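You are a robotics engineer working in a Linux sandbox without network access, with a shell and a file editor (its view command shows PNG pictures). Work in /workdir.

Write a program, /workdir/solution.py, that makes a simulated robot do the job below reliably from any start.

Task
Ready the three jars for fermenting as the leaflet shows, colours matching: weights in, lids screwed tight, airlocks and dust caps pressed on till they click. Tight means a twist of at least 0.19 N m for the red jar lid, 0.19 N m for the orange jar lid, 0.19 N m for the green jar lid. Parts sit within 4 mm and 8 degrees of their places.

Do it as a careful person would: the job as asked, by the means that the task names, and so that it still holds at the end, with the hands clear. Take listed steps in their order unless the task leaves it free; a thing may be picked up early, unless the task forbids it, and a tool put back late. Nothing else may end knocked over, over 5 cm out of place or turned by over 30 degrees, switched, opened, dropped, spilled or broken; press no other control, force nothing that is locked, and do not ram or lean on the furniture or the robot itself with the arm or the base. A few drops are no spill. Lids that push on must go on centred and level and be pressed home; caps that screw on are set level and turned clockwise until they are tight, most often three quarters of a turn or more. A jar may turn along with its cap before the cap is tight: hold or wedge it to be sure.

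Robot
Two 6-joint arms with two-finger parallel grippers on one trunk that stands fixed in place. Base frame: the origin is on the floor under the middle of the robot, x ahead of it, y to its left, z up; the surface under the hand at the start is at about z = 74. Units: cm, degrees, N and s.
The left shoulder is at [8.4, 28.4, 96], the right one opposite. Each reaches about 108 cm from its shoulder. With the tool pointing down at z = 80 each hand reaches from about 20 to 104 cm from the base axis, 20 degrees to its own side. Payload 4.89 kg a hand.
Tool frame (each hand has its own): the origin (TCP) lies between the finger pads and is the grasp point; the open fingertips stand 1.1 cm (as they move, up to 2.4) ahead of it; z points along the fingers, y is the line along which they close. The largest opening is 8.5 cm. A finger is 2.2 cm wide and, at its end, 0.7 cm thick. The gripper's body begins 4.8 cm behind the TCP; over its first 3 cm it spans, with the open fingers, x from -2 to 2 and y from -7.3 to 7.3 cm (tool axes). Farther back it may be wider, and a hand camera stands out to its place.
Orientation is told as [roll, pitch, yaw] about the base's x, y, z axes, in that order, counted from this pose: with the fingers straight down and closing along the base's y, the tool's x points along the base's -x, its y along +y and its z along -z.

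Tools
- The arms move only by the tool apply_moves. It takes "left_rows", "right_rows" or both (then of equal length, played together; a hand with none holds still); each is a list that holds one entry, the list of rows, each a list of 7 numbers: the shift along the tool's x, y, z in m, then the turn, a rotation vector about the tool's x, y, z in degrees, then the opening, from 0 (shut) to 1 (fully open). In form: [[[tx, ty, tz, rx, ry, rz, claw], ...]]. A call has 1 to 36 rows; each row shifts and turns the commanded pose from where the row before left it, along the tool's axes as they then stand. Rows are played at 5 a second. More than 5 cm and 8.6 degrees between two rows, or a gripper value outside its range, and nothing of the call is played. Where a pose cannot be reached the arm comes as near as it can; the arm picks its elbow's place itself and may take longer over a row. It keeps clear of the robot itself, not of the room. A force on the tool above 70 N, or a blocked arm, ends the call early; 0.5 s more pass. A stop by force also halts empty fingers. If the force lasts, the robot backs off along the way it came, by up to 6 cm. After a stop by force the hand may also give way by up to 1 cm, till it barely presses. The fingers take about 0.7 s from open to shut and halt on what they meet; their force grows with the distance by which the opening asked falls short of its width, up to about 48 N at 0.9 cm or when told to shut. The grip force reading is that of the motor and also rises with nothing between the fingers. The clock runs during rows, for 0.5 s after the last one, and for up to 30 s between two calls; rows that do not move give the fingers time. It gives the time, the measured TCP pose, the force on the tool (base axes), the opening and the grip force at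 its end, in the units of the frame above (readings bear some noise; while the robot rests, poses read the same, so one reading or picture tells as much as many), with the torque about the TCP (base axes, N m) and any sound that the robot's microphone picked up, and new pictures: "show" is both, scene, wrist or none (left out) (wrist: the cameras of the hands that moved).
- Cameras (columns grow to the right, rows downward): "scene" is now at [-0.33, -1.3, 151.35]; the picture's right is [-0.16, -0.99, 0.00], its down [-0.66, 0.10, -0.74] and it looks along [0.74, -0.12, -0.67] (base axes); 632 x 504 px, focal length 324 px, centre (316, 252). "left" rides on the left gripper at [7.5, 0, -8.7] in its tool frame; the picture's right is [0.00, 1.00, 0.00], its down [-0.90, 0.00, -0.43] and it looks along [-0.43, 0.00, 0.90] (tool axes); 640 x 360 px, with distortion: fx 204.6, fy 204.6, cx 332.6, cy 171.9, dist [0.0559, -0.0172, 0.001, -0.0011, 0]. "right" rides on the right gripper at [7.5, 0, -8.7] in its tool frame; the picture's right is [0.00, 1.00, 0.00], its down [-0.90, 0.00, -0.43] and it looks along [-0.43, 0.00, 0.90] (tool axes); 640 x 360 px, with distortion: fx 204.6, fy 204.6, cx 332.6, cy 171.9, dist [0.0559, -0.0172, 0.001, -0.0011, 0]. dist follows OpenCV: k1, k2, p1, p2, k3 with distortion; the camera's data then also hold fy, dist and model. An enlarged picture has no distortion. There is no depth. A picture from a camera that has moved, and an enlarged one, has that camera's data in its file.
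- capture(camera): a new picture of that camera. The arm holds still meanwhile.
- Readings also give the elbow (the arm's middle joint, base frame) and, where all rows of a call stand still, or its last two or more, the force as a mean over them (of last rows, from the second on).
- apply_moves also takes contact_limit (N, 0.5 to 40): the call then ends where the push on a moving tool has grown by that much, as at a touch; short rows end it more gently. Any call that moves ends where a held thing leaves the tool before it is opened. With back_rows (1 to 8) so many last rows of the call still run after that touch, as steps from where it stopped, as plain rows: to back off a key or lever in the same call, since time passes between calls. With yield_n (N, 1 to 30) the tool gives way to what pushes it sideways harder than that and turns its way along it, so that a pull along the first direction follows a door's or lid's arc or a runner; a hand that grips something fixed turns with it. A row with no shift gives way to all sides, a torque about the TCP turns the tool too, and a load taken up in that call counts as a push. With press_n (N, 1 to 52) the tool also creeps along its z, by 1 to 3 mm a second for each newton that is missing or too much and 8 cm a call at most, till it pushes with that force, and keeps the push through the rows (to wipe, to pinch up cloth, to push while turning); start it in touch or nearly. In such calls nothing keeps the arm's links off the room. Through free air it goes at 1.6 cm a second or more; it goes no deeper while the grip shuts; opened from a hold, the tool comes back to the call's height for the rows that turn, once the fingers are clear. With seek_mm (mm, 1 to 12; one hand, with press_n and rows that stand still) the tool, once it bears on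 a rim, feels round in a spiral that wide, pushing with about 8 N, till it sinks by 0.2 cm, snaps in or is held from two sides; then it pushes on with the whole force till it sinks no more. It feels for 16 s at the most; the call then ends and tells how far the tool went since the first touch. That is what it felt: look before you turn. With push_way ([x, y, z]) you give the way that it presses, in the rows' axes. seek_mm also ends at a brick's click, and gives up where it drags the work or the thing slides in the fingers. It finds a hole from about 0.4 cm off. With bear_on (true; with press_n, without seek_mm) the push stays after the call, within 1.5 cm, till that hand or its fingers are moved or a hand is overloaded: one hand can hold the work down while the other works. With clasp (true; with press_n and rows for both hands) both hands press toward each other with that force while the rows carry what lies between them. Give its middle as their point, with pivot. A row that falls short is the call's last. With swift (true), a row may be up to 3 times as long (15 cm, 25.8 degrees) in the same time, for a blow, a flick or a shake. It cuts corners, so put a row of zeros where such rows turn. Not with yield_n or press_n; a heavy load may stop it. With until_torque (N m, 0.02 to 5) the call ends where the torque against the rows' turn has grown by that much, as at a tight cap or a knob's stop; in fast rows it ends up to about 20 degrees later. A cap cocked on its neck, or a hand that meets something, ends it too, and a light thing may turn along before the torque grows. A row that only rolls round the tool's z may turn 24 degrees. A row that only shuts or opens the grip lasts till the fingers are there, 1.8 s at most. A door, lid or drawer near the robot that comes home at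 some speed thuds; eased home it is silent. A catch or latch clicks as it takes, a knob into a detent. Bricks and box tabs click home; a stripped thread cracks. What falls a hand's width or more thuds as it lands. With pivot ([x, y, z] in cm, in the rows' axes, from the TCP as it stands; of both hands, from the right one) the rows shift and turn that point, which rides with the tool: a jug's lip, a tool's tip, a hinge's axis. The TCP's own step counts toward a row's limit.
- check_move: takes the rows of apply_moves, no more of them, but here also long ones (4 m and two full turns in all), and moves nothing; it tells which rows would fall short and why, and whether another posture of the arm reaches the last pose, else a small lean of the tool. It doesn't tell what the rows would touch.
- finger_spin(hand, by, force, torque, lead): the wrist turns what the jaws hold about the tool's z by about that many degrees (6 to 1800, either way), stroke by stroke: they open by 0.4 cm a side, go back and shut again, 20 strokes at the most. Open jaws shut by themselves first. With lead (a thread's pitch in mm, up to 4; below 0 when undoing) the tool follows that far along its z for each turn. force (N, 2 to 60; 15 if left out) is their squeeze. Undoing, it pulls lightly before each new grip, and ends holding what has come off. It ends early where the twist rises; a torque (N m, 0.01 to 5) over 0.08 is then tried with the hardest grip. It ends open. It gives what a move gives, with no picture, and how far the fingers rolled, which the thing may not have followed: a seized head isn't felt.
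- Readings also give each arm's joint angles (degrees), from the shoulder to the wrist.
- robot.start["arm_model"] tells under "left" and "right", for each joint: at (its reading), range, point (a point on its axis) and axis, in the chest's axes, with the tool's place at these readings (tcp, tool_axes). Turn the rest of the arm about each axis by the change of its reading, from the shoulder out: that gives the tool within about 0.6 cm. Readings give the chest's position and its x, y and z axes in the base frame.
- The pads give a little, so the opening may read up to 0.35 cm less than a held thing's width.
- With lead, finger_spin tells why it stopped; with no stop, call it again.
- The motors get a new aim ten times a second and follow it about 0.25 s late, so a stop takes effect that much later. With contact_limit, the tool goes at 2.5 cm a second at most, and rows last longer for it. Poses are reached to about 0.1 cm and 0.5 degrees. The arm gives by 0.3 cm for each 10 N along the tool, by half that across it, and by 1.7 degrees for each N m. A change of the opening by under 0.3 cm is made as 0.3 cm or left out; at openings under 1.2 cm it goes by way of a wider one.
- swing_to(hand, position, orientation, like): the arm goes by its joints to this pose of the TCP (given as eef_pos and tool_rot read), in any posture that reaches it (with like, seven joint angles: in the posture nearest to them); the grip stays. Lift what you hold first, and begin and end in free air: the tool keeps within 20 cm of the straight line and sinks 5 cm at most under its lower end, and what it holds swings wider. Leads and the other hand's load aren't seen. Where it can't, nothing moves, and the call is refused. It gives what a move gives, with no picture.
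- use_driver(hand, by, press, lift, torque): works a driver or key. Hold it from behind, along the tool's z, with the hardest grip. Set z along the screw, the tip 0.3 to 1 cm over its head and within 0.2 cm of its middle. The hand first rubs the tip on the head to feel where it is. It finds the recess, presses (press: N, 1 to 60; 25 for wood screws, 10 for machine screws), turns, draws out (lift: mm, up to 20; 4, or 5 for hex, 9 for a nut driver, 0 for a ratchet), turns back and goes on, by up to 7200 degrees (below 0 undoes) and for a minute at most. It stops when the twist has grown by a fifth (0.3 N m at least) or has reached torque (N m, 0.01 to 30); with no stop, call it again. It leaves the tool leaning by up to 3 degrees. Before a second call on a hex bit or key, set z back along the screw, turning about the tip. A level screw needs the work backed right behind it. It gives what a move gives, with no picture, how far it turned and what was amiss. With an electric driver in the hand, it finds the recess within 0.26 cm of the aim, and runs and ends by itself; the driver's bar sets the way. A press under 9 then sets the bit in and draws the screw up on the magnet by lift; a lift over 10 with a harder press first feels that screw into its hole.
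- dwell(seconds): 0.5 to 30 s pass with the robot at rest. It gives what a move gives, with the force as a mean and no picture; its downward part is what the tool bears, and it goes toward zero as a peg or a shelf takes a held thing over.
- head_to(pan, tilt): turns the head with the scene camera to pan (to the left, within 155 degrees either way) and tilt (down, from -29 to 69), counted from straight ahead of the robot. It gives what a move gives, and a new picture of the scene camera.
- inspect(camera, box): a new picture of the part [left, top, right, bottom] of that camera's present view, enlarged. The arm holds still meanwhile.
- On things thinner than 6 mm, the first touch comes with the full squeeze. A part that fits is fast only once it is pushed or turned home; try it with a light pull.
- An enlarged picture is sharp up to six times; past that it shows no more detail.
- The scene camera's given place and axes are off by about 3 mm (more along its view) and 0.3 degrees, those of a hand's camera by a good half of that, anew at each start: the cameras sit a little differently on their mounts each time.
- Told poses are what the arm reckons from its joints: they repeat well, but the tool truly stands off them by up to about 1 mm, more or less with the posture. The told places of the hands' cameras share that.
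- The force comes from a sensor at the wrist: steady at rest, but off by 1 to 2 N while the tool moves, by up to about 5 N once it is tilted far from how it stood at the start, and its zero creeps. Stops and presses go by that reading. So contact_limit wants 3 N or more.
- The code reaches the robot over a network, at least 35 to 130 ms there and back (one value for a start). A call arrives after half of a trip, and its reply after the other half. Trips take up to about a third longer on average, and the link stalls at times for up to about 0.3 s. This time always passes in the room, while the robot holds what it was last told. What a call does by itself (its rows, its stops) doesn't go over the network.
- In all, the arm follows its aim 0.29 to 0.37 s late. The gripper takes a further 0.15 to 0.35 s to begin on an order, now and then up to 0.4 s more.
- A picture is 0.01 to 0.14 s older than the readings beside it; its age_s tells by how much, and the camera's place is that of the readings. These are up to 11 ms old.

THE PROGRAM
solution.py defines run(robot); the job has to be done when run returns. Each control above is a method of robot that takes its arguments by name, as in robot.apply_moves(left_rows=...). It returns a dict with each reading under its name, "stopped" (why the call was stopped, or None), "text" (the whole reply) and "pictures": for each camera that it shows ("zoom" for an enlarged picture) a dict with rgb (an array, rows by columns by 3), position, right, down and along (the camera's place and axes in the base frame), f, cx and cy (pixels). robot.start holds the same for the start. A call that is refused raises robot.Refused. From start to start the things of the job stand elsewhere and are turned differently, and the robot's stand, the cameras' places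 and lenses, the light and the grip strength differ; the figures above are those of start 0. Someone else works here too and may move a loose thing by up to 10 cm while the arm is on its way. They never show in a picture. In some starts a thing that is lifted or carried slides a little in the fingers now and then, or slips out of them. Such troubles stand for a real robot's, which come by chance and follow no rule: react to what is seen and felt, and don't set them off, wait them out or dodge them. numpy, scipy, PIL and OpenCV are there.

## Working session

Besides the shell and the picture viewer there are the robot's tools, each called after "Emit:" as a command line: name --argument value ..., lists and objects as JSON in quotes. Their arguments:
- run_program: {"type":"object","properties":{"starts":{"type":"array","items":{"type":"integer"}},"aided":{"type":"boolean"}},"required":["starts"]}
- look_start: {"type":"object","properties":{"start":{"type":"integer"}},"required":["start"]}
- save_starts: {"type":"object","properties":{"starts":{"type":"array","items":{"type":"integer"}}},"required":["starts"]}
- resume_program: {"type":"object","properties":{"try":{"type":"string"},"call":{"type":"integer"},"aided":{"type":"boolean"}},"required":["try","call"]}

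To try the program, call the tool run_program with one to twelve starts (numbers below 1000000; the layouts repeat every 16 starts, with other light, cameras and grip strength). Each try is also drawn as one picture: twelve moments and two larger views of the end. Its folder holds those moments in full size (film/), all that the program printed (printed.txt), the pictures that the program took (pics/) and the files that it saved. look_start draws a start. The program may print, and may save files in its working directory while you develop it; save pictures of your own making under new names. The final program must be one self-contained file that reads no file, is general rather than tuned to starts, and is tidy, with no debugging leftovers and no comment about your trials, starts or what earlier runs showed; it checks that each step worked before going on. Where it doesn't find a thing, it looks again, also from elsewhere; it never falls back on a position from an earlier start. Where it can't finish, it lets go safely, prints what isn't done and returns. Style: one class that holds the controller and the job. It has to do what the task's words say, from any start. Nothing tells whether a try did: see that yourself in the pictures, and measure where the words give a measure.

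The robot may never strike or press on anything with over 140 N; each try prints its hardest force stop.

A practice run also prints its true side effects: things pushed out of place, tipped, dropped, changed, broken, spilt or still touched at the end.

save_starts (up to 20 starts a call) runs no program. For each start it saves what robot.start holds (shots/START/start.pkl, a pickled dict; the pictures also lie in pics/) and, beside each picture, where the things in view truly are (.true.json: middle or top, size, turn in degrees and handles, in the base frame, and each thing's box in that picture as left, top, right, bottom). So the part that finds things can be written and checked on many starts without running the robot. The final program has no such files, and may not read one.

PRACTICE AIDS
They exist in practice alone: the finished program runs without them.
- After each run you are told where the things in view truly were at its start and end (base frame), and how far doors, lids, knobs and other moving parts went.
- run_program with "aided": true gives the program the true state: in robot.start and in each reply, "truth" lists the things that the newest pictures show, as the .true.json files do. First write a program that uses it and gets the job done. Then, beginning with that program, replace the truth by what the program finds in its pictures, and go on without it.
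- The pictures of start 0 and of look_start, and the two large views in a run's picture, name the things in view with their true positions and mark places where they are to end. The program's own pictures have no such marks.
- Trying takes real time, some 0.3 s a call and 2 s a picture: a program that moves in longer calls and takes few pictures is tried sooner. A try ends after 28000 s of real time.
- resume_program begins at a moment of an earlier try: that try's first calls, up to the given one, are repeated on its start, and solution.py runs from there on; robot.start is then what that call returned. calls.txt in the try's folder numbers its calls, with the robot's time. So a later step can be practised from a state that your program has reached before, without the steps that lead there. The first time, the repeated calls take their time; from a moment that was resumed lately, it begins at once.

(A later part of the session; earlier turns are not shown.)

```bash
cd /workdir && cat src/b_see.py
```

```text
class JarSetter:
    """Sees the table, plans for both arms, moves them and does the job."""

    def __init__(self, robot):
        self.robot = robot
        self.state = dict(robot.start)
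        self.opening = {hand: min(self.state[hand + "_width"], 8.5) for hand in SIDES}
        self.camera_error = {camera: np.zeros(3) for camera in ("scene", *SIDES)}
        self.balance = {}
        self.scene = self.table = self.load = None
        self.leaflet = Record(pos=None)
        self.rack, self.holder = (
            Record(kind=kind, name=kind, colour="wood", size=size, pos=None, tumbled=False)
            for kind, size in (("rack", RACK), ("holder", HOLDER)))
        sorts = [(kind, f"{colour} {kind}", colour)
                 for kind in ("jar", "lid", "cap", "airlock") for colour in COLOURS]
        sorts += [("weight", f"{rank} weight", "white") for rank in ("first", "second", "third")]
        self.parts = [Record(kind=kind, name=name, colour=colour, pos=None, stack=None, mishaps=0,
                             pushes=0, last_seen=None, tumbled=False, fast=kind in ("jar", "weight"))
                      for kind, name, colour in sorts]
        self.stacks = {colour: [] for colour in COLOURS}
        self.kept_clear, self.failed_grasps = [], []
        self.clicked = False
        self.chance = np.random.default_rng(0)

    # ---------------------------------------------------------------- pictures

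    def view_of(self, picture, camera):
        """A picture with its camera's geometry."""
        view = Record(camera=camera, rgb=picture["rgb"], focal=picture["f"],
                      eye=np.array(picture["position"], float),
                      axes=np.transpose([picture[axis] for axis in ("right", "down", "along")]),
                      centre=np.array([picture["cx"], picture["cy"]]) - 0.5)
        if camera in SIDES:
            place = CAMERA_PLACE + self.camera_error[camera]
            view.eye = self.frame(camera)[0] + view.axes @ CAMERA_AXES.T @ place
        else:
            view.eye += self.camera_error[camera]
        return view

    def develop(self, view):
        """Adds each pixel's tint, and the shades in which edges are looked for."""
        smooth = cv2.GaussianBlur(np.float32(view.rgb), (0, 0), 1.0) + 4
        red, green, blue = np.moveaxis(smooth, -1, 0)
        bare = (blue > 1.3 * red) & (blue > 1.1 * green) & (green > 45)
        if bare.mean() > 0.05:
            self.balance[view.camera] = np.float32(TABLE_RGB / np.median(smooth[bare], 0))
        smooth *= self.balance.get(view.camera, 1)
        warm, cold = np.log(red / green), np.log(blue / green)
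        view.tints = np.uint8(np.argmin([np.hypot(warm - a, cold - b) for _, a, b in HUES], 0))
        view.tints[smooth.max(-1) < 27] = TINTS.index("black")
        view.shades = np.dstack([(red + green + blue) / 3, red - green, blue - green])
        return view

    @staticmethod
    def tinted(tints, *names):
        return np.isin(TINTS, names)[tints]

    def enlarge(self, camera, low, high):
        """An enlarged picture that covers the pixels from low to high."""
        size = np.array(self.robot.start["pictures"][camera]["rgb"].shape[1::-1])
        half = size / 2 * np.clip(((high - low) / size).max(), 1 / 6, 1)
        centre = np.clip((low + high) / 2, half, size - half)
        box = np.concatenate([centre - half, centre + half]).round().astype(int).tolist()
        return self.view_of(self.robot.inspect(camera=camera, box=box)["pictures"]["zoom"], camera)

    def look(self, hand, points, margin=1.5):
        """An enlarged picture from a hand's camera that shows these points."""
        pos, rot = self.frame(hand)
        lens = self.robot.start["pictures"][hand]
        camera = Record(eye=pos + rot @ CAMERA_PLACE, axes=rot @ CAMERA_AXES, focal=lens["f"],
                        centre=np.array([lens["cx"], lens["cy"]]))
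        pixels = project(camera, points)
        border = margin * camera.focal / length(points - camera.eye).mean()
        return self.develop(self.enlarge(hand, pixels.min(0) - border, pixels.max(0) + border))

    def panorama(self):
        """One sharp picture of the table, pieced together from enlarged scene pictures."""
        spots = self.table_spots(0)
        pixels = project(self.scene, np.concatenate([spots, spots + 5 * UP]))
        low, high = pixels.min(0), pixels.max(0)
        size = (4 * (high - low)).astype(int)
        whole = copy_of(self.scene, focal=4 * self.scene.focal, centre=4 * (self.scene.centre - low),
                        rgb=np.zeros((size[1], size[0], 3), np.uint8))
        cuts = np.linspace(low[0], high[0], 4)
        marks = corners(self.table)[4:]
        for left, right in zip(cuts, cuts[1:]):
            tile = self.enlarge("scene", np.array([left - 2, low[1]]), np.array([right + 2, high[1]]))
            warp = cv2.getPerspectiveTransform(np.float32(project(tile, marks)),
                                               np.float32(project(whole, marks)))
            cv2.warpPerspective(tile.rgb, warp, size.tolist(), whole.rgb, cv2.INTER_LINEAR,
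                                cv2.BORDER_TRANSPARENT)
        return self.develop(whole)

    def calibrate(self, hand):
        """Finds how a hand's camera sits on its mount from where it shows the open finger pads."""
        edges = [line(np.multiply(start, (1, side, 1)), np.multiply(end, (1, side, 1)), 10)
                 for start, end in PAD_EDGES for side in (-1, 1)]
        pos, rot = self.frame(hand)
        points, tangents = (np.concatenate(column) @ rot.T for column in zip(*edges))
        view, motions, done = self.look(hand, pos + points), 0.35 * rot.T, np.zeros(3)
        for _ in range(3):
            blend, support = match_edges(view, pos + points + done @ motions, tangents, motions, done)
            done += blend
        if support > 0.7:
            self.camera_error[hand] -= 0.35 * done

    # ---------------------------------------------------------------- finding things

    def things(self, *but):
        """Everything whose place on the table is known."""
        return [thing for thing in (self.leaflet, self.rack, self.holder, *self.parts)
                if thing.pos is not None and not any(thing is other for other in but)]

    @staticmethod
    def box_round(kind, points, low, high):
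        """The smallest upright box round points, seen from above."""
        centre, size, yaw = cv2.minAreaRect(np.float32(points[:, :2]))
        return Record(kind=kind, name=kind, pos=np.array([*centre, low]), rot=turn(UP, yaw),
                      size=np.array([*size, high - low]))

    @staticmethod
    def blobs(mask):
        """The outlines of a mask's patches, the largest first."""
        found, _ = cv2.findContours(np.uint8(mask), cv2.RETR_EXTERNAL, cv2.CHAIN_APPROX_NONE)
        return [blob[:, 0] for blob in sorted(found, key=cv2.contourArea, reverse=True)]

    def on_table(self, points, margin):
        local = (points - self.table.pos) @ self.table.rot
        return (np.abs(local[..., :2]) < self.table.size[:2] / 2 - margin).all(-1)

    def table_spots(self, margin):
        """A grid of places on the table, as far out as the hands reach and a little more."""
        spots = np.array(list(product(np.arange(35, 125, 2.5), np.arange(-100, 100, 2.5), [TABLE])))
        return spots[self.on_table(spots, margin) & (self.stretch(spots) < 118 - margin)]

    @staticmethod
    def stretch(points):
        """How far points are from the nearer arm's base, seen from above."""
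        return np.hypot(points[..., 0] - ARM_BASE[0], np.abs(points[..., 1]) - ARM_BASE[1])

    def find_table(self, view):
        """Finds the table top, and the leaflet that stands on it."""
        bare = cv2.morphologyEx(np.uint8(self.tinted(view.tints, "table")), cv2.MORPH_OPEN, disc(2))
        for hand, side in SIDES.items():  # the elbows' covers are as blue as the table
            elbow = Record(pos=self.state[hand + "_elbow"] - ELBOW / 2 * UP, size=ELBOW,
                           rot=turn(UP, side * self.state[hand + "_joint angles"][0]))
            fill(bare, project(view, corners(elbow)), 0)
        ahead = project(view, np.array([80, 0, TABLE])).tolist()
        top = max(self.blobs(bare), key=lambda blob: cv2.pointPolygonTest(cv2.convexHull(blob), ahead, True))
        self.table = self.box_round("table", lift(view, top, TABLE), TABLE - 3, TABLE)
        rows, columns = np.indices(bare.shape)
        inside = self.on_table(lift(view, np.dstack([columns, rows]), TABLE), 3)
        paper = cv2.medianBlur(np.uint8(self.tinted(view.tints, "white") & inside), 5)
        for blob in self.blobs(cv2.morphologyEx(paper, cv2.MORPH_CLOSE, np.ones((1, 9))))[:1]:
            foot = lift(view, [(column, blob[blob[:, 0] == column, 1].max() + 1)
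                               for column in np.unique(blob[:, 0])], TABLE)
            straight = max((foot[length(np.cross(foot - a, b - a)) < 0.7 * length(b - a)]
                            for a, b in product(foot[::5], foot[2::5])), key=len, default=foot)
            along = straight[-1] - straight[0]
            if length(along) > 15:
                along /= length(along)
                ends = np.array([straight[0] - 2 * along, straight[-1] + 2 * along])
                ground = np.concatenate([ends, ends + 16 * np.cross(UP, along)])
                self.leaflet = self.box_round("leaflet", ground, TABLE, TABLE + 28)

    def unexplained(self, view, sought):
        """A picture's tints, blanked where they can't be those of the thing that is sought."""
        known = np.ones_like(view.tints)
        spots = self.table_spots(2.5)
        fill(known, project(view, spots[(spots - view.eye) @ view.axes[:, 2] > 3]), 0)
        for thing in self.things(sought):
            may_bear = sought.tumbled and thing is not self.leaflet or thing is self.rack
            for paint, points in hulls(thing):
                if paint != "glass" and ((points - view.eye) @ view.axes[:, 2]).max() > 3:
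                    fill(known, project(view, points), 2 if may_bear and thing.colour != sought.colour else 1)
        known[(known == 2) & self.tinted(view.tints, sought.colour)] = 0
        return np.where(known, np.uint8(TINTS.index("known")), view.tints)

    def share_of(self, view, thing, *tints):
        """The share of a thing's coloured matter that shows in these tints."""
        mask = np.zeros_like(view.tints)
        for paint, points in hulls(thing):
            if paint == "colour":
                fill(mask, project(view, points), 1)
        return self.tinted(view.tints[mask > 0], *tints).sum() / max(mask.sum(), 1)

    @staticmethod
    def postures(thing):
        """The ways in which a thing may rest on the table, in a list for each lean."""
        if thing.kind not in SHAPES:
            return [[copy_of(thing, pos=TABLE * UP, rot=turn(UP, yaw)) for yaw in range(0, 180, 3)]]
        leans = [90] if thing.kind == "airlock" else SHAPES[thing.kind].grips if thing.tumbled else [0]
        return [[resting(thing, 0 * X, yaw, lean) for yaw in (YAWS if lean % 180 else [0])]
                for lean in leans]

    def find_racked(self, view, part):
        """Sees whether an airlock stands in a hole of the rack, and notes it there if it does."""
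        for hole in self.rack.pos + RACK_HOLES @ self.rack.rot.T:
            fitted, support = self.fit_resting(view, copy_of(part, pos=hole, rot=np.eye(3)), 0.3)
            if support > 0.6 and self.share_of(view, fitted, *kindred(part.colour)) > 0.5:
                self.place(part, fitted)
                return True
        return False

    def candidates(self, view, thing):
        """Resting poses at which a thing's silhouette suits the picture: (gain, pose), best first."""
        tints = self.unexplained(view, thing)
        mask = cv2.erode(np.uint8(gains(thing.colour)["colour"][tints] > 0), np.ones((5, 5)))
        matches = []
        for blob, ways in product(self.blobs(mask)[:6], self.postures(thing)):
            place = lift(view, (blob.min(0) + blob.max(0)) / 2, middle(ways[0])[2])
            span = np.ptp(blob, axis=0).max()
            if span * length(place - view.eye) > 0.8 * view.focal:
                guesses = [copy_of(way, pos=way.pos + place * (1, 1, 0)) for way in ways]
                tries = [match_paints(view, tints, guess, span / 2 + 6) for guess in guesses]
                tries.sort(key=lambda match: -match[0])
                matches += [match_paints(view, tints, found, 6) for _, _, found in tries[:3]]
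        matches.sort(key=lambda match: -match[0])
        return [(gain, found) for gain, full, found in matches
                if gain > 0.33 * full and self.on_table(middle(found), 0)]

    def gap_round(self, thing, pose):
        """How far a thing at a pose would be from the others; below 0 if it would be within one."""
        points = np.vstack([surface(pose), middle(pose)])
        others = self.things(thing, self.leaflet)
        return min((distance(other, points).min() for other in others), default=np.inf)

    def search(self, view, thing):
        """Looks for a thing all over a picture and notes where it is."""
        if thing.kind == "airlock" and self.rack.pos is not None and self.find_racked(view, thing):
            return True
        best = needed = 0
        for gain, found in self.candidates(view, thing):
            if gain < needed:
                break
            fits = [self.fit_resting(view, found, 0.3)]
            if thing.tumbled and view.camera in SIDES:
                shifts = [0.4 * X, 0.4 * Y, (view.eye - middle(found)) / 15]
                propped, support = self.fit(view, found, shifts, 15 * found.rot.T[:2])
                if surface(propped)[:, 2].min() > TABLE - 0.2 and self.gap_round(thing, propped) < 0.4:
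                    fits.append((propped, support - 0.12))
            for fitted, support in fits:
                evidence = (support - 0.5) * self.showing(view, fitted).sum()
                if evidence > 11 and gain ** 2 * evidence > best and self.gap_round(thing, fitted) > -0.7:
                    best, needed = gain ** 2 * evidence, 0.7 * gain
                    self.place(thing, fitted)
        return best > 0

    def place(self, thing, pose):
        """Notes a thing's new pose; the holder keeps its sense and takes its jars along."""
        rot = pose.rot
        if thing is self.holder and hasattr(thing, "rot"):
            rot = rot if rot[:, 0] @ thing.rot[:, 0] > 0 else turn(UP, 180) @ rot
            for colour, stack in self.stacks.items():
                pocket = pose.pos + POCKETS[colour] * rot[:, 0]
                for part in stack:
                    if length((part.pos - pocket)[:2]) > 0.3:
                        part.pos = np.append(pocket[:2], part.pos[2])
        thing.pos, thing.rot = pose.pos, rot

    def in_sight(self, view, thing, points):
        """Which of a thing's points the camera has a free view of."""
        pixels = project(view, points)
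        free = ((pixels > 3) & (pixels < np.array(view.tints.shape[::-1]) - 4)).all(-1)
        rays = view.eye - points
        steps = np.minimum(np.geomspace(0.1, 20, 50) / length(rays)[:, None], 0.9)
        samples = points[:, None] + steps[..., None] * rays[:, None]
        held = [self.held()] if self.load else []
        for other in [thing] + [other for other in self.things() + held if other.name != thing.name]:
            if distance(other, samples[0]).min() < np.ptp(points, axis=0).max():
                free &= ~opaque_at(other, samples).any(1)
        if view.camera in SIDES:
            pos, rot = self.frame(view.camera)
            width = self.width(view.camera)
            x, y, z = np.moveaxis((samples - pos) @ rot, -1, 0)
            back, out = tip_reach(width) - z, np.abs(y) - width / 2
            finger = (np.abs(x) < 1.3) & (back > -0.1) & (out > -0.1) & (out < np.maximum(1.5, back - 1))
            free &= ~finger.any(1)
        return free

    def showing(self, view, thing):
        """Which points of a thing's outline are in sight."""
        return self.in_sight(view, thing, outline(thing, view.eye)[0])

    def fit(self, view, thing, shifts, turns=(), pivot=None):
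        """Refines a thing's pose by its edges, within the expected shifts and turns.

        Gives the refined thing, and from 0 to about 1 how well the picture bears it out.
        """
        fitted, pivot = copy_of(thing), middle(thing) if pivot is None else pivot
        shifts, turns = np.array(shifts), np.reshape(turns, (-1, 3))
        done = np.zeros(len(shifts) + len(turns))
        for _ in range(3):
            points, tangents = outline(fitted, view.eye)
            seen = self.in_sight(view, fitted, points)
            if seen.sum() < 15:
                return copy_of(thing), 0
            motions = [*shifts, *(np.cross(np.radians(axis), points[seen] - pivot) for axis in turns)]
            blend, support = match_edges(view, points[seen], tangents[seen], motions, done)
            done += blend
            shift, spin = blend[:len(shifts)] @ shifts, turn(blend[len(shifts):] @ turns, 1)
            fitted.pos, fitted.rot = pivot + shift + spin @ (fitted.pos - pivot), spin @ fitted.rot
            pivot = pivot + shift
        return fitted, support / (0.72 if thing.kind == "jar" else 1)

    def fit_resting(self, view, thing, spread):
        """Refines the pose of a thing that can only have slid and swung round on what bears it."""
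        swing = 6 * spread if thing.kind not in SHAPES else 20 * spread if lean_of(thing) % 180 else 0
        turns = [swing * UP] if swing else []
        fitted, support = self.fit(view, thing, np.diag([spread, spread, 0.06]), turns)
        fitted.pos[2] = thing.pos[2]
        return fitted, support

    def refind(self, view, thing):
        """Finds a thing again close to where it was; tells whether it is there."""
        roam = 1.5 * view.focal / length(middle(thing) - view.eye)
        gain, full, found = match_paints(view, view.tints, thing, roam)
        fitted, support = max((self.fit_resting(view, guess, 0.3) for guess in (thing, found)),
                              key=lambda result: result[1])
        there = (support > (0.55 if gain > 0.2 * full else 0.66)
                 and self.share_of(view, fitted, "table") < 0.15)
        if there:
            self.place(thing, fitted)
        return there

    def find_seated(self, view, part, colour):
        """Sees whether a part sits on the jar of a colour, and notes it there if it does."""
        seat = self.seated(part.kind, colour)
        guess = copy_of(part, pos=seat.pos + 0.2 * UP, rot=seat.rot)
        fitted, support = self.fit(view, guess, 0.2 * np.eye(3))
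        there = (support > 0.66 and length(fitted.pos - guess.pos) < 0.6
                 and self.share_of(view, fitted, *kindred(part.colour)) > 0.3)
        if there:
            part.pos, part.rot, part.stack = np.append(fitted.pos[:2], seat.pos[2]), seat.rot, colour
            self.stacks[colour].append(part)
        return there

    def label_votes(self, view):
        """Above 0 if the holder's labels show that its ends are told apart rightly, else below."""
        holder, votes = self.holder, 0
        side = np.sign((view.eye - holder.pos) @ holder.rot[:, 1])
        for end in (-1, 1):
            face = [(end * POCKETS["green"] + x, side * (HOLDER[1] / 2 + 0.05), z)
                    for x in np.linspace(-2.7, 2.7, 25) for z in np.linspace(0.8, 2.0, 6)]
            points = holder.pos + face @ holder.rot.T
            rays = view.eye - points
            seen = self.in_sight(view, holder, points) & (side * rays @ holder.rot[:, 1] > 0.2 * length(rays))
            column, row = project(view, points[seen]).round().astype(int).T
            green, red, wood = (self.tinted(view.tints[row, column], *names).sum() / len(face) for names in (
                ("green", "pale green"), ("red", "pale red"), ("wood", "pale orange")))
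            votes += side * 0.3 if wood > 0.7 else end * (green - red)
        return votes
```

```bash
cd /workdir && cat src/c_plan.py src/d_move.py
```

```text
    # ---------------------------------------------------------------- planning

    def seated(self, kind, colour):
        """A part as it will sit on the jar of a colour."""
        stack = self.stacks[colour]
        below = [part for part in stack if part.kind != "weight"]
        place = below[-1].pos if below else self.holder.pos + POCKETS[colour] * self.holder.rot[:, 0]
        return Record(kind=kind, name="seat", colour=colour, rot=np.eye(3),
                      pos=np.append(place[:2], TABLE + SHAPES[kind].seat))

    def built_by(self, kind):
        """All that may stand in the holder by the time that a part of this kind is needed."""
        return [self.seated(stage, colour) for stage in STAGES[:STAGES.index(kind) + 1] for colour in COLOURS]

    def open_seats(self, part):
        """The colours of the jars that are ready for a part."""
        return [colour for colour, stack in self.stacks.items()
                if part.colour in (colour, "white") and len(stack) == STAGES.index(part.kind)]

    def jar_for(self, part):
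        """The colour of the jar that a part is bound for."""
        return part.colour if part.colour in COLOURS else (*self.open_seats(part), "orange")[0]

    def loose(self):
        """The parts that are known to lie about."""
        return [part for part in self.parts if part.pos is not None and part.stack is None]

    @staticmethod
    def grasp_poses(part, yaws, tilts, endwise=False):
        """Tool poses that hold a part where it rests, with the fingertips clear of the table."""
        shape, (height, width, depth) = SHAPES[part.kind], grip_on(part)
        poses = np.zeros((len(yaws), 5))
        poses[:, 3], poses[:, 4] = yaws, tilts
        along = frames(poses)[..., 2]
        if endwise:
            return moved(poses, middle(part) + (shape.radius - 0.2 - tip_reach(shape.height)) * along)
        pinch = part.pos + height * part.rot[:, 2]
        lowest = pinch[2] + depth * along[:, 2] - 0.6 * length(along[:, :2])
        poses[:, 2] = np.maximum(TABLE + 0.3 - lowest, 0)
        return moved(poses, pinch + (depth - tip_reach(width)) * along)

    @staticmethod
    def gripped(part, pos, rot):
        """A part's pose in the tool's axes, once the shutting fingers have lined it up."""
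        load = in_tool(part, pos, rot)
        centre, axis = middle(load) * (1, 0, 1), load.rot[:, 2]
        load.rot = turn(X, -90 * np.sign(axis[1])) if abs(axis[1]) > 0.8 else turn(Y, 180 + attitude(load))
        load.pos = centre - load.rot[:, 2] * SHAPES[part.kind].height / 2
        return load

    @staticmethod
    def hover_rise(part):
        """How far over its grasp the open hand waits and looks."""
        pinch = part.pos + grip_on(part)[0] * part.rot[:, 2]
        return max(4.2, (middle(part) + extents(part) - pinch)[2] + 2.5)

    def grasps(self, part, obstacles, price=lambda hand, tilt: 0, tried=TILTS):
        """The free grasps on a resting part, the best first.

        price gives the cost of going on with a hand at an attitude, or None where that can't be.
        A part on its side may be taken askew, and an airlock even by its ends (a skew near 90).
        """
        lying, rise, found = lean_of(part) % 180, self.hover_rise(part), []
        skews = (0,) if not lying else (0, 10, 25) + (70, 80, 90) * (part.kind == "airlock")
        for hand, skew in product(SIDES, skews):
            yaws = heading(part.rot[:, 2]) + np.unique(wrap(np.add.outer((0, 180), (-skew, skew))))
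            yaws, tilts = np.transpose(list(product(yaws if lying else YAWS, tried)))
            endwise, slant = skew > 45, np.radians(min(skew, 90 - skew))
            poses = self.grasp_poses(part, yaws, tilts, endwise)
            spare, poses[:, 3], _ = arm(hand, moved(poses, rise * UP))
            axes = part.rot[:, 2] @ frames(poses)
            attitudes = np.rint(np.degrees(np.arctan2(-axes[:, 0], -axes[:, 2])))
            costs = np.array([price(hand, 180 if endwise else tilt) for tilt in attitudes], float)
            costs += min(skew / 6, 12) + np.abs(tilts) / 20
            costs += np.abs(poses[:, 3]) / 150 + 1 / (0.5 + np.abs(spare))
            costs += sum(4 * (length(poses - failed) < 8) for failed in self.failed_grasps)
            keep = np.isfinite(costs) & (spare > 0)
            if not keep.any():
                continue
            poses, costs = poses[keep], costs[keep]
            width = SHAPES[part.kind].height if endwise else grip_on(part)[1]
            span = (width + FINGER * np.sin(slant)) / np.cos(slant)
            slacks = np.minimum([1.4, 0.9, 0.45], (8.5 - span) / 2)
            column = np.concatenate([moved(poses, height * UP) for height in (0, 2, rise)])
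            gaps = np.array([clearance(hand, column, span + 2 * slack, None, obstacles).reshape(3, -1).min(0)
                             for slack in slacks])
            gaps = np.minimum(gaps, clearance(hand, poses, width, None, obstacles))
            risks = np.where(gaps > 0.15, 2.5 / np.maximum(gaps, 0.15) + 1.5 / slacks[:, None], np.inf)
            found += [Record(hand=hand, pose=pose, endwise=endwise, width=width, cost=cost + risk.min(),
                             opening=span + 2 * slacks[risk.argmin()])
                      for pose, cost, risk in zip(poses, costs, risks.T) if np.isfinite(risk.min())]
        return sorted(found, key=lambda grasp: grasp.cost)

    @staticmethod
    def releases(hand, load, centre, tilt, rise, peek, obstacles):
        """The free ways to bring a load's middle down to a place and let go, the best first.

        Each begins at a pose that is higher by rise, and aside by peek to clear the camera's view.
        """
        poses, width = np.array([(0, 0, 0, yaw, tilt) for yaw in YAWS]), load.width
        poses = moved(poses, centre - frames(poses) @ middle(load))
        looks = moved(poses, rise * UP + peek * turn(UP, YAWS) @ X)
        spare, looks[:, 3], _ = arm(hand, looks)
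        if (spare < 0).all():
            return []
        poses[:, 3] = arm(hand, poses)[1]
        column = np.concatenate([poses, moved(poses, rise / 2 * UP), moved(poses, (rise - 1.2) * UP)])
        gaps = clearance(hand, column, min(width + 1.2, 8.5), None, obstacles).reshape(3, -1).min(0)
        gaps = np.minimum(gaps, clearance(hand, looks, width, load, obstacles) - 0.4)
        found = [Record(pose=pose, look=look, cost=2.5 / gap + 1 / (0.5 + room) + abs(pose[3]) / 150)
                 for pose, look, gap, room in zip(poses, looks, gaps, spare)
                 if gap > 0.4 and abs(pose[3] - look[3]) < 1]
        return sorted(found, key=lambda release: release.cost)

    def mountings(self, hand, load, colour):
        """The ways to mount a held part on the jar of a colour, the best first."""
        shape, tilt = SHAPES[load.kind], attitude(load)
        if abs(load.rot[1, 2]) > 0.8 or not shape.tilts[0] <= tilt <= shape.tilts[2]:
            return []
        obstacles = self.things(self.holder, load.part, *self.stacks[colour])
        return self.releases(hand, load, middle(self.seated(load.kind, colour)), tilt, shape.entry + 2.2,
                             3 if tilt < 20 else 0, obstacles)

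    def mounting_price(self, part, colour):
        """A function that gives the cost of mounting a part with a hand at a tilt, or None."""
        @cache
        def price(hand, tilt):
            seated = copy_of(self.seated(part.kind, colour), part=part, width=grip_on(part)[1])
            pose = self.grasp_poses(seated, [0], [tilt])[0]
            for way in self.mountings(hand, self.gripped(seated, pose[:3], frames(pose)), colour):
                return way.cost + abs(tilt - SHAPES[part.kind].tilts[1]) / 10
            return None
        return price

    def fastening(self, part):
        """A hand and a pose to hold a mounted lid, or to set the fingertips on another part's top."""
        shape, obstacles = SHAPES[part.kind], self.things(self.holder, *self.stacks[part.stack])
        for tilt in (0,) if part.kind == "lid" else (0, 10, -10, 20, -20):
            pose = self.grasp_poses(part, [0], [tilt])[0]
            if part.kind != "lid":
                pose[:3] = part.pos + shape.height * UP - tip_reach(shape.radius) * frames(pose)[:, 2]
            load = copy_of(in_tool(part, pose[:3], frames(pose)), width=grip_on(part)[1])
            ways = [copy_of(way, hand=hand) for hand in SIDES
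                    for way in self.releases(hand, load, middle(part), tilt, 3, 0, obstacles)]
            if ways:
                return min(ways, key=lambda way: way.cost + length(way.look - self.pose(way.hand)) / 30)
        raise RuntimeError(f"no hand can get over the {part.name}")

    def free_spots(self, part, start, goal, lying):
        """Places to put a part down on its way from start to goal, the best first."""
        spots = self.table_spots(8)
        shape = SHAPES[part.kind]
        room = np.min([distance(thing, spots + UP) for thing in self.things(part) + self.kept_clear], 0)
        room -= max(shape.radius, shape.height / 2 if lying else 0)
        costs = (length(spots - start) + length(spots - goal)) / 10 + 12 / np.clip(room, 1, 6)
        costs += np.maximum(self.stretch(spots) - 82, 0) / 3 + 1.5 * ~self.on_table(spots, 13)
        usable = (room > 1.5) & (length((spots - start)[:, :2]) > 3)
        return spots[usable][np.argsort(costs[usable])]

    def stopover(self, part, colour, holds, start):
        """Of the holds (hand, load), the first that can put a part down where it is easy to mount
        from, with the way to do so; failing that, where a hand can at least take it up well."""
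        obstacles, coming = self.things(part), self.built_by(part.kind)
        price = self.mounting_price(part, colour)
        spots = self.free_spots(part, start, self.seated(part.kind, colour).pos, setting_down(holds[0][1])[1])
        for onward, limit in ((price, 11), (price, 99), (lambda hand, tilt: 0, 6), (None, 0)):
            for spot in spots[:250]:
                for number, (hand, load) in enumerate(holds):
                    tilt, lean = setting_down(load)
                    centre = middle(resting(part, spot, 0, lean))
                    ways = self.releases(hand, load, centre, tilt, 4, 0, obstacles)
                    for way in ways[::2] if lean else ways[:1]:
                        put = in_base(load, way.pose[:3], frames(way.pose))
                        if not onward or any(grasp.cost < limit
                                             for grasp in self.grasps(put, obstacles + coming, onward)):
                            return number, way
        return None, None

    def choose_grasp(self, part, colour, aside):
        """The grasp to take a part with: one that can mount it unless it is only to be put aside,
        else one that can bring it to a better place. None if it can't be taken as things stand."""
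        obstacles = self.things(part)
        direct = [] if aside else self.grasps(part, obstacles, self.mounting_price(part, colour))
        if direct and direct[0].cost < 14:
            return copy_of(direct[0], direct=True)
        lean = 0 if part.kind == "airlock" else lean_of(part)

        def righting(hand, tilt):
            return abs(lean - 45 - abs(tilt)) / 3 if lean else 0

        grasps = self.grasps(part, obstacles, righting) or self.grasps(part, obstacles, righting, FINE_TILTS)
        if direct and all(direct[0].cost < grasp.cost + 12 for grasp in grasps):
            return copy_of(direct[0], direct=True)
        sorts = {}
        for grasp in grasps:
            load = copy_of(self.gripped(part, grasp.pose[:3], frames(grasp.pose)), width=grasp.width)
            if grasp.cost < grasps[0].cost + 3:
                sorts.setdefault((grasp.hand, round(attitude(load))), (grasp, load))
        if not sorts:
            return None
        choice = list(sorts.values())[:3]
        number, way = self.stopover(part, colour, [(grasp.hand, load) for grasp, load in choice], part.pos)
        return way and copy_of(choice[number][0], direct=False, cost=choice[number][0].cost + 12)

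    def room_for(self, part, grasp, obstacles):
        """How far the hand keeps from some obstacles as it comes down to a grasp on a part."""
        column = moved(grasp.pose, np.outer((0, 2, self.hover_rise(part)), UP))
        return clearance(grasp.hand, column, grasp.opening, None, obstacles).min()

    def gets_walled_in(self, part):
        """Whether all good grasps on a loose part will be cramped by the time that it is needed."""
        grasps, coming = self.grasps(part, self.things(*self.loose())), self.built_by(part.kind)
        good = [grasp for grasp in grasps if grasp.cost < grasps[0].cost + 4]
        return bool(good) and all(self.room_for(part, grasp, coming) < 1.5 for grasp in good)

    def blockers(self, part):
        """The fewest loose parts that keep a hand from a part; the hand's room there is kept clear."""
        options = [([other for other in self.loose()
                     if other is not part and self.room_for(part, grasp, [other]) < 0.4], grasp.pose)
                   for grasp in self.grasps(part, self.things(*self.loose()))[:60]]
        if not options:
            return []
        others, pose = min(options, key=lambda option: len(option[0]))
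        hand = pose[:3] + gripper_balls(8.5)[:, :3] @ frames(pose).T
        self.kept_clear.append(self.box_round("room", hand, TABLE, TABLE + 5))
        return others

    def headroom(self):
        """How high over the table to travel, so as to pass over any loose thing wherever it is."""
        heights = [surface(part)[:, 2].max() - TABLE for part in self.loose()]
        heights += [SHAPES[part.kind].height for part in self.missing()]
        return max(heights + [HOLDER[2]]) + 1.2

    def hazards(self):
        """What a travelling arm keeps off: the known things, and the seats at which a part got lost."""
        lost = [(part.last_seen, self.seated(part.kind, colour)) for part in self.missing()
                for colour in self.open_seats(part) if part.last_seen is not None]
        return self.things() + [seat for place, seat in lost if length((place - seat.pos)[:2]) < 5]

    def route(self, hand, goal, width, load):
        """Poses to pass on a free way to the goal, found on a roadmap that is checked as needed."""
        ends = np.array([self.pose(hand), goal])
        ends[:, 3] = arm(hand, ends)[1]
        obstacles, base = self.hazards(), ARM_BASE * (1, -SIDES[hand], 1)
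        nodes = [moved(end, rise * UP + pull * (base - end[:3]) * (1, 1, 0)) * (1, 1, 1, 1, keep)
                 for end in ends for rise in (0, 4, 9, 15, 22) for pull in (0, 0.05, 0.15) for keep in (1, 0)]
        nodes += [moved(end, -back * frames(end)[:, 2]) for end in ends for back in (5, 12)]
        spread = self.chance.normal(size=(150, 5)) * (10, 10, 11, 20, 15)
        spread[:, 2] = np.abs(spread[:, 2])
        nodes = np.unique(np.concatenate([nodes, np.linspace(*ends, 150) + spread]).round(3), axis=0)
        at_ends, headroom = clearance(hand, ends, width, load, obstacles), self.headroom()

        def free(poses, margin):
            away = length(poses[:, None, :2] - ends[:, :2])
            needed = np.where(away < 3, np.minimum(at_ends - 0.1, margin), margin).min(1)
            low = np.interp(away.min(1), (2, 3, 5), (0, 4, headroom))
            spare, yaws, _ = arm(hand, poses)
            return ((clearance(hand, poses, width, load, obstacles, low) >= needed)
                    & (np.abs(yaws - poses[:, 3]) < 1)
                    & ((spare > 0) | (length(poses[:, None] - ends).min(1) < 1.5)))

        for margin in (2.0, 0.8):
            stops = np.concatenate([ends, nodes[free(nodes, margin)]])
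            spans = length((stops[:, None] - stops) * (1, 1, 1.3, 0.2, 0.3))
            costs, checked = spans + 3, set()
            for _ in range(600):
                total, previous = dijkstra(costs, indices=0, return_predecessors=True)
                if np.isinf(total[1]):
                    break
                path = [1]
                while path[0] != 0:
                    path.insert(0, previous[path[0]])
                for a, b in set(zip(path, path[1:])) - checked:
                    between = np.linspace(stops[a], stops[b], 3 + int(spans[a, b] / 1.2))[1:-1]
                    if not free(between, margin).all():
                        costs[a, b] = costs[b, a] = np.inf
                        break
                    checked.add((a, b))
                else:
                    return stops[path]
        raise RuntimeError(f"the {hand} arm has no free way")

    def viewpoint(self, target, facing=None):
        """A hand and a free pose from which its camera looks down on a point, or at an upright face."""
        best = (np.inf, None, None)
        poses = np.array([(0, 0, 0, yaw, tilt) for yaw in YAWS for tilt in TILTS])
        sight = frames(poses) @ CAMERA_SIGHT
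        for hand, away in product(SIDES, (22, 28, 36)):
            tried = moved(poses, target - away * sight - frames(poses) @ CAMERA_PLACE)
            wanted = -UP if facing is None else -(UP + facing) / np.sqrt(2)
            costs = 10 * length(sight - wanted) + away / 10 + np.abs(arm(hand, tried)[1]) / 100
            costs[clearance(hand, tried, 8.5, None, self.hazards(), self.headroom() + 2) < 2.5] = np.inf
            best = min(best, (costs.min(), hand, tried[costs.argmin()]), key=lambda option: option[0])
        if best[1] is None:
            raise RuntimeError("no camera can be brought to look there")
        return best[1:]

    def holder_goal(self):
        """The nearest pose of the holder at which an upright hand reaches all its pockets, and the
        parts that are in the way there."""
        holder, best = self.holder, (np.inf, None, None)
        shifts = np.array([(x, y, 0) for x in np.arange(-20, 6, 0.5) for y in np.arange(-15, 15.5, 0.5)])
        for swing in (0, -6, 6, -12, 12, -19, 19, -26, 26, -45, 45):
            rot = turn(UP, swing) @ holder.rot
            pockets = holder.pos + shifts[:, None] + np.outer(list(POCKETS.values()), rot[:, 0])
            tried = shifts[(self.stretch(pockets).max(1) < 88.8) & self.on_table(pockets, 9).all(1)]
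            costs = length(tried) + abs(swing) / 12 + 4 * (length(tried) > 4.5) + 4 * (abs(swing) > 26)
            blocked = []
            for thing in self.things(holder):
                if thing.kind in SHAPES:
                    points = load_balls(thing)[:, :3]
                else:
                    box = corners(thing)
                    points = np.concatenate([np.linspace(box[i], box[(i + 1) % 4], 20) for i in range(4)])
                points[:, 2] = TABLE + 1
                needed = min(2.2 if thing.kind == "airlock" else 1.2, distance(holder, points).min() - 0.05)
                gaps = [distance(copy_of(holder, rot=turn(UP, t * swing) @ holder.rot),
                                 points - t * tried[:, None]).min(1) for t in (0.33, 0.67, 1)]
                blocked.append((thing, np.min(gaps, 0) < needed))
                costs[blocked[-1][1]] += 3.5 if thing.kind in SHAPES else np.inf
            if len(costs) and costs.min() < best[0]:
                best = (costs.min(), copy_of(holder, pos=holder.pos + tried[costs.argmin()], rot=rot),
                        [thing for thing, hits in blocked if hits[costs.argmin()]])
        if best[1] is None:
            raise RuntimeError("there is no room for the holder within reach")
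        return best[1:]

    def holder_carry(self, goal):
        """A hand and the poses that carry the holder to its goal by the wood between two pockets."""
        holder, best = self.holder, (np.inf, None, None)
        swing = wrap(heading(goal.rot[:, 0]) - heading(holder.rot[:, 0]))
        for hand, web, flip, tilt in product(SIDES, (-4.25, 4.25), (-90, 90), range(-32, 33, 8)):
            poses = np.array([(*(place.pos + web * place.rot[:, 0] + 1.5 * UP),
                               heading(holder.rot[:, 0]) + flip + turned, tilt)
                              for place, turned in ((holder, 0), (goal, swing))])
            along = frames(poses)[..., 2]
            poses = moved(poses, 0.7 * along * (1, 1, 0) - tip_reach(WEB) * along)
            way = np.concatenate([np.linspace(*poses, 6), moved(poses, 4.5 * UP)])
            spare, yaws, _ = arm(hand, way)
            gap = clearance(hand, way, WEB + 2, None, self.things(holder)).min()
            if gap > 0.5 and np.ptp(yaws) < 90:
                cost = abs(tilt) / 8 + 2 / gap + 1 / (0.5 + spare.min()) + abs(yaws[0]) / 150
                best = min(best, (cost, hand, poses), key=lambda option: option[0])
        return best[1:]

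    # ---------------------------------------------------------------- moving

    def frame(self, hand):
        """The measured place and axes of a tool."""
        rot = Rotation.from_euler("xyz", self.state[hand + "_tool_rot"], degrees=True).as_matrix()
        return np.array(self.state[hand + "_eef_pos"], float), rot @ DOWNWARD

    def pose(self, hand):
        pos, rot = self.frame(hand)
        return np.array([*pos, heading(rot[:, 1]) - 90, np.degrees(np.arctan2(-rot[2, 0], -rot[2, 2]))])

    def width(self, hand):
        return self.state[hand + "_width"]

    def burden(self, hand):
        """The weight that a tool bears, as its sensor reads it."""
        return -self.state[hand + "_ft_force"][2]

    def held(self):
        """The held part, in the base frame."""
        return in_base(self.load, *self.frame(self.load.hand))

    def play(self, hand, rows, **options):
        """Plays rows of shifts and turns; gives why they were stopped, if they were."""
        rows = [[*map(float, row), self.opening[hand] / 8.5] for row in rows]
        for first in range(0, len(rows), 36):
            reply = self.robot.apply_moves(**{hand + "_rows": [rows[first:first + 36]]}, **options)
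            self.state.update(reply)
            self.clicked |= bool(re.search(r"heard:.*(snap|click)", reply["text"]))
            if reply["stopped"]:
                return reply["stopped"]
        return None

    def follow(self, hand, poses, **options):
        """Moves through the poses, a row each; gives why it was stopped, if it was."""
        pos, rot = self.frame(hand)
        rows = []
        for pose, axes in zip(poses, frames(np.array(poses))):
            rows.append([*(pose[:3] - pos) @ rot / 100,
                         *Rotation.from_matrix(rot.T @ axes).as_rotvec(degrees=True)])
            pos, rot = pose[:3], axes
        stopped = self.play(hand, rows, **options)
        if self.load and ("left the tool" in (stopped or "") or self.width(hand) < self.load.width - 0.6):
            self.play(hand, np.zeros((5, 6)))
            if self.width(hand) < 0.7:
                part, self.load = self.load.part, None
                part.last_seen, part.tumbled = self.frame(hand)[0], True
                raise RuntimeError(f"the {part.name} slipped out of the fingers")
        return stopped

    def glide(self, hand, goal, step=1.5, **options):
        """Moves straight to a pose close by; gives why it was stopped, if it was."""
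        start = self.pose(hand)
        start[3] = goal[3] + wrap(start[3] - goal[3])
        count = int(max(length(goal[:3] - start[:3]) / step, length(goal[3:] - start[3:]) / 6)) + 1
        return self.follow(hand, np.linspace(start, goal, count + 1)[1:], **options)

    def rise(self, hand, height):
        """Goes straight up, as far as asked or as the arm reaches."""
        poses = moved(np.tile(self.pose(hand), (8, 1)), np.linspace(height, 0, 8)[:, None] * UP)
        self.glide(hand, poses[np.argmax(arm(hand, poses)[0] > -0.3)], 1.2)

    def grip(self, hand, opening):
        self.opening[hand] = float(min(opening, 8.5))
        self.play(hand, np.zeros((4, 6)))

    def travel(self, hand, goal, opening=None):
        """Moves to a pose on a free way, with the other arm out of it."""
        other = next(name for name in SIDES if name != hand)
        if goal is not PARKED[hand]:
            self.park(other)
        if opening is not None:
            self.opening[hand] = float(opening)
        for _ in range(3):
            path = self.route(hand, goal, max(self.width(hand), self.opening[hand]), self.load)
            poses = []
            for start, end in zip(path, path[1:]):
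                count = max(length(end[:3] - start[:3]) / 4, length(end[3:] - start[3:]) / 8)
                steps = np.cumsum([0.3, 0.6, *np.ones(max(0, int(count - 0.9))), 0.6, 0.3, 0.1])
                poses += [start + (end - start) * step / steps[-1] for step in steps]
            if self.follow(hand, poses):
                break
            pos, rot = self.frame(hand)
            if length(pos - goal[:3]) < 0.7 and np.abs(rot - frames(goal)).max() < 0.04:
                return
        raise RuntimeError(f"the {hand} arm didn't get where it should")

    def park(self, hand):
        """Takes an empty hand off the table and out of the scene camera's view."""
        if length(self.frame(hand)[0] - PARKED[hand][:3]) > 3:
            self.travel(hand, PARKED[hand])

    def roll_room(self, hand):
        """How far the last joint can still turn the tool clockwise."""
        return 168 - SIDES[hand] * self.state[hand + "_joint angles"][6]

    def roll(self, hand, degrees, step, **options):
        """Turns the upright tool clockwise; tells whether a rising torque stopped it."""
        count = int(abs(degrees) / step) + 1
        stopped = self.play(hand, [[0, 0, 0, 0, 0, degrees / count]] * count, **options)
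        return "torque" in (stopped or "")

    def press(self, hand, force, rows):
        """Presses straight down with a force for some rows."""
        down = -self.frame(hand)[1][2]
        return self.play(hand, np.zeros((rows, 6)), press_n=force, push_way=down.tolist())
```

```bash
cd /workdir && sed -n 1,260p src/e_job.py
```

```text
    # ---------------------------------------------------------------- keeping track of the table

    def missing(self):
        return [part for part in self.parts
                if part.pos is None and not (self.load and self.load.part is part)]

    def scan(self, view):
        """Looks in a picture for every part whose place isn't known."""
        for part in self.missing():
            if not self.search(view, part) and view.camera in SIDES:
                any(self.find_seated(view, part, colour) for colour in self.open_seats(part))

    def look_down(self, target, facing=None):
        """Brings a hand's camera over a point and takes a wide picture round it."""
        hand, pose = self.viewpoint(target, facing)
        self.travel(hand, pose, 8.5)
        return self.look(hand, target[None], 15)

    def survey(self):
        """Checks with the scene camera where the loose things are."""
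        for hand in SIDES:
            self.park(hand)
        view = self.panorama()
        for thing in (self.holder, self.rack):
            if thing.pos is None or self.share_of(view, thing, "table") > 0.15:
                self.search(view, thing)
        for part in self.loose():
            if self.share_of(view, part, "table") > 0.3 and not self.refind(view, part):
                part.last_seen, part.pos = part.pos, None
        self.scan(view)
        return view

    def hunt(self, everywhere):
        """Looks with the hand cameras for the missing parts: where they were last, behind the tall
        things, and if need be all over the table."""
        places = [part.last_seen for part in self.missing() if part.last_seen is not None]
        places += [lift(self.scene, project(self.scene, middle(thing)), TABLE)
                   for thing in self.things() if thing.kind in ("jar", "holder", "rack")]
        if everywhere:
            places += list(self.chance.permutation(self.table_spots(7)))
        visited = []
        for place in places:
            place = np.append(place[:2], TABLE)
            if self.missing() and all(length(place - other) > 11 for other in visited):
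                visited.append(place)
                with suppress(RuntimeError):
                    self.scan(self.look_down(place))

    def look_over(self, part):
        """Sees from close by how a part has come to rest; one on its edge, from the side."""
        on_edge = part.kind in ("lid", "cap") and lean_of(part) == 90
        view = self.look_down(middle(part), part.rot[:, 2] * -np.sign(part.rot[0, 2]) if on_edge else None)
        part.last_seen, part.pos = part.pos, None
        self.scan(view)

    def recover(self):
        """Finds the parts again that have gone missing."""
        tumbled = [part for part in self.missing() if part.tumbled]
        self.survey()
        for part in tumbled:
            if part.pos is not None:
                self.look_over(part)
        self.hunt(everywhere=False)

    def seek(self, kind):
        """Looks all over the table, and in every posture, for the missing parts of a kind."""
        for part in self.missing():
            part.tumbled = True
        for _ in range(3):
            self.recover()
            self.hunt(everywhere=True)
            if all(part.kind != kind for part in self.missing()):
                return
        raise LookupError(f"one {kind} is nowhere to be seen")

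    def get_bearings(self):
        """Finds the table, the holder with its labels, and the parts."""
        for hand in SIDES:
            if self.width(hand) < 8.4:
                self.grip(hand, 8.5)
            self.calibrate(hand)
            self.glide(hand, PARKED[hand], 4)
        for pan, tilt in ((-5, 40), (20, 45), (-30, 45)):
            picture = self.robot.head_to(pan=pan, tilt=tilt)["pictures"]["scene"]
            self.scene = self.develop(self.view_of(picture, "scene"))
            self.find_table(self.scene)
            view = self.survey()
            if self.holder.pos is not None:
                break
        else:
            raise RuntimeError("the jar holder isn't to be seen")
        votes, coarse = self.label_votes(view), self.holder.pos
        across = self.holder.rot[:, 1] * -np.sign(self.holder.rot[0, 1])
        for facing in (None, across, -across):
            view = self.look_down(self.holder.pos, facing)
            if self.refind(view, self.holder) or self.search(view, self.holder):
                votes += self.label_votes(view)
                if abs(votes) > 0.25:
                    break
        if votes < 0:
            self.holder.rot = turn(UP, 180) @ self.holder.rot
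        if length(self.holder.pos - coarse) < 2.5:
            self.camera_error["scene"] = self.holder.pos - coarse
            for thing in self.things(self.holder) + [self.table]:
                thing.pos = thing.pos + self.camera_error["scene"]
        self.scan(view)
        self.hunt(everywhere=False)

    def watch(self, hand, part, margin):
        """Finds a loose part with a hand's camera, again and again till it lies still."""
        for _ in range(12):
            before = middle(part)
            view = self.look(hand, surface(part), margin)
            if not self.refind(view, part):
                view = self.look(hand, surface(part), 16)
                if not self.search(view, part):
                    part.last_seen, part.pos = part.pos, None
                    raise RuntimeError(f"the {part.name} is no longer where it was")
            if length(middle(part) - before) < (0.5 if lean_of(part) % 180 else 1.5):
                break
            self.robot.dwell(seconds=1.5)
        return view

    # ---------------------------------------------------------------- taking up and putting down

    def take(self, part, grasp):
        """Takes a part up, looking at it from above and again between the open fingers."""
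        hand, rise, lean = grasp.hand, self.hover_rise(part), lean_of(part)
        planned, axis = grasp.pose, heading(part.rot[:, 2])

        def aim():
            swing = wrap(heading(part.rot[:, 2]) - axis) if lean % 180 else 0
            pose = self.grasp_poses(part, [planned[3] + swing], [planned[4]], grasp.endwise)[0]
            column = np.array([moved(pose, height * UP) for height in (0, rise / 2, rise - 1)])
            if (lean_of(part) != lean or abs(swing) > 15 or length(pose[:2] - self.frame(hand)[0][:2]) > 1.8
                    or clearance(hand, column, grasp.opening, None, self.things(part)).min() < 0.1):
                raise RuntimeError(f"the {part.name} doesn't lie as the grasp was planned")
            return pose

        self.travel(hand, moved(planned, rise * UP), grasp.opening)
        view = self.watch(hand, part, 4)
        for other in self.things(part, self.leaflet):
            if getattr(other, "stack", None) is None and distance(other, middle(part)) < 6:
                if self.showing(view, other).mean() > 0.4:
                    self.refind(view, other)
        self.glide(hand, moved(aim(), (rise - 1) * UP))
        try:
            if self.glide(hand, aim(), 0.45, contact_limit=5) and length((aim() - self.pose(hand))[:3]) > 0.3:
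                raise RuntimeError(f"the fingers met something beside the {part.name}")
            self.watch(hand, part, 1.5)
            pose, (pos, rot) = aim(), self.frame(hand)
            if length(pose[:2] - pos[:2]) > 0.08:
                self.glide(hand, pose, 0.45, contact_limit=5)
            self.grip(hand, 0)
            if abs(self.width(hand) - grasp.width) > 0.45:
                self.grip(hand, grasp.opening)
                raise RuntimeError(f"the fingers didn't shut on the {part.name} as they should")
            self.load = copy_of(self.gripped(part, *self.frame(hand)), hand=hand, part=part,
                                width=self.width(hand), pinch=grip_on(part)[0], early=0)
            part.pos, part.tumbled = None, False
        except RuntimeError:
            self.failed_grasps.append(planned)
            raise
        finally:
            self.rise(hand, rise)

    def check_load(self, view):
        """Sees how the held part sits in the fingers; tells whether it has slid."""
        held, (pos, rot) = self.held(), self.frame(self.load.hand)
        pinch = held.pos + held.pinch * held.rot[:, 2]
        fitted, support = self.fit(view, held, rot.T * [[0.07], [0.04], [0.07]], pivot=pinch)
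        for spread, swing in ((0.3, 4), (0.6, 12)):
            shifts = rot.T * [[spread], [0.04], [spread]]
            other, merit = self.fit(view, held, shifts, [swing * rot[:, 1]], pinch)
            if merit > support + 0.1:
                fitted, support = other, merit
        for slide in (-1.2, 1.2, -2.2, -3.2) if support < 0.65 else ():
            guess = copy_of(held, pos=held.pos + slide * held.rot[:, 2])
            if distance(guess, pinch) < 0.5:
                other, merit = self.fit(view, guess, rot.T * [[0.4], [0.04], [0.4]], [6 * rot[:, 1]], pinch)
                if merit > max(support + 0.1, 0.7):
                    fitted, support = other, merit
        if support > 0.5:
            self.load = in_tool(fitted, pos, rot)
        return length(surface(self.held()) - surface(held)).max() > 0.4

    def let_go(self, slack, rise):
        """Opens the fingers, by more if they haven't come off the part, and lifts the hand."""
        hand, width, self.load = self.load.hand, self.load.width, None
        for more in (0, 0.1, 0.13, 0.16, 0.5):
            self.grip(hand, width + slack + more)
            if self.width(hand) > width + slack / 2:
                break
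        self.rise(hand, rise)

    def put_aside(self, colour):
        """Puts the held part down at a free place, from where it can go on to its jar."""
        hand, part = self.load.hand, self.load.part
        for _ in range(4):
            _, way = self.stopover(part, colour, [(hand, self.load)], self.held().pos)
            if not way:
                raise RuntimeError(f"there is no room to put the {part.name} down")
            _, lean = setting_down(self.load)
            put = in_base(self.load, way.pose[:3], frames(way.pose))
            self.travel(hand, way.look)
            if not self.check_load(self.look(hand, surface(self.held()))):
                break
        self.glide(hand, moved(way.pose, 0.8 * UP), 0.5, contact_limit=4)
        landed = self.glide(hand, moved(way.pose, -1.8 * UP), 0.12, contact_limit=3)
        early = self.frame(hand)[0][2] - way.pose[2]
        if not landed or early > 0.8 and abs(early - self.load.early) > 0.3:
            self.load.early = early  # landing as early elsewhere means that it hangs lower in the fingers
            self.kept_clear.append(put)
            self.rise(hand, 3)
            raise RuntimeError(f"the {part.name} didn't land on the bare table")
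        self.place(part, resting(part, middle(self.held()), heading(put.rot[:, 2]), lean))
        part.tumbled = part.kind != "airlock" and (lean > 0 or self.load.tumbled)
        self.let_go(1.2, self.hover_rise(part))
        if part.tumbled:
            self.look_over(part)

    # ---------------------------------------------------------------- mounting

    def find_seat(self, view, colour):
        """Refines the place of what the next part goes into or onto."""
        below = [self.holder] + [part for part in self.stacks[colour] if part.kind != "weight"]
        fitted, support = self.fit_resting(view, below[-1], 0.25)
        if support > 0.55:
            self.place(below[-1], fitted)
        return support > 0.55

    def line_up(self, colour):
        """Brings the held part over its seat and sees both; gives the tool's yaw there, or None if
        the part can't be mounted as it is held."""
        hand, kind = self.load.hand, self.load.kind
        for attempt in range(4):
            ways = self.mountings(hand, self.load, colour)
            if not ways:
                return None
            seat = self.seated(kind, colour)
            self.travel(hand, ways[0].look)
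            view = self.look(hand, surface(self.held(), seat), 3 if kind == "jar" else 1.8)
            slid = self.check_load(view)
            if not self.find_seat(view, colour):
                view = self.look(hand, surface(self.holder), 8)
                if not self.refind(view, self.holder):
                    self.search(view, self.holder)
            elif not slid:
                return ways[0].pose[3]
        raise RuntimeError(f"the seat of the {self.load.name} isn't to be seen clearly")

    def insert(self, colour, yaw, asides):
        """Lowers the held part into its seat, trying a little aside if it lands on the rim."""
        hand, shape = self.load.hand, SHAPES[self.load.kind]
        seat = self.seated(self.load.kind, colour).pos
        pose = np.array([0, 0, 0, yaw, attitude(self.load)])
        pose = moved(pose, seat - frames(pose) @ self.load.pos)
        for aside in asides:
            self.glide(hand, moved(pose, aside + (shape.entry + 0.7) * UP), 1)
```

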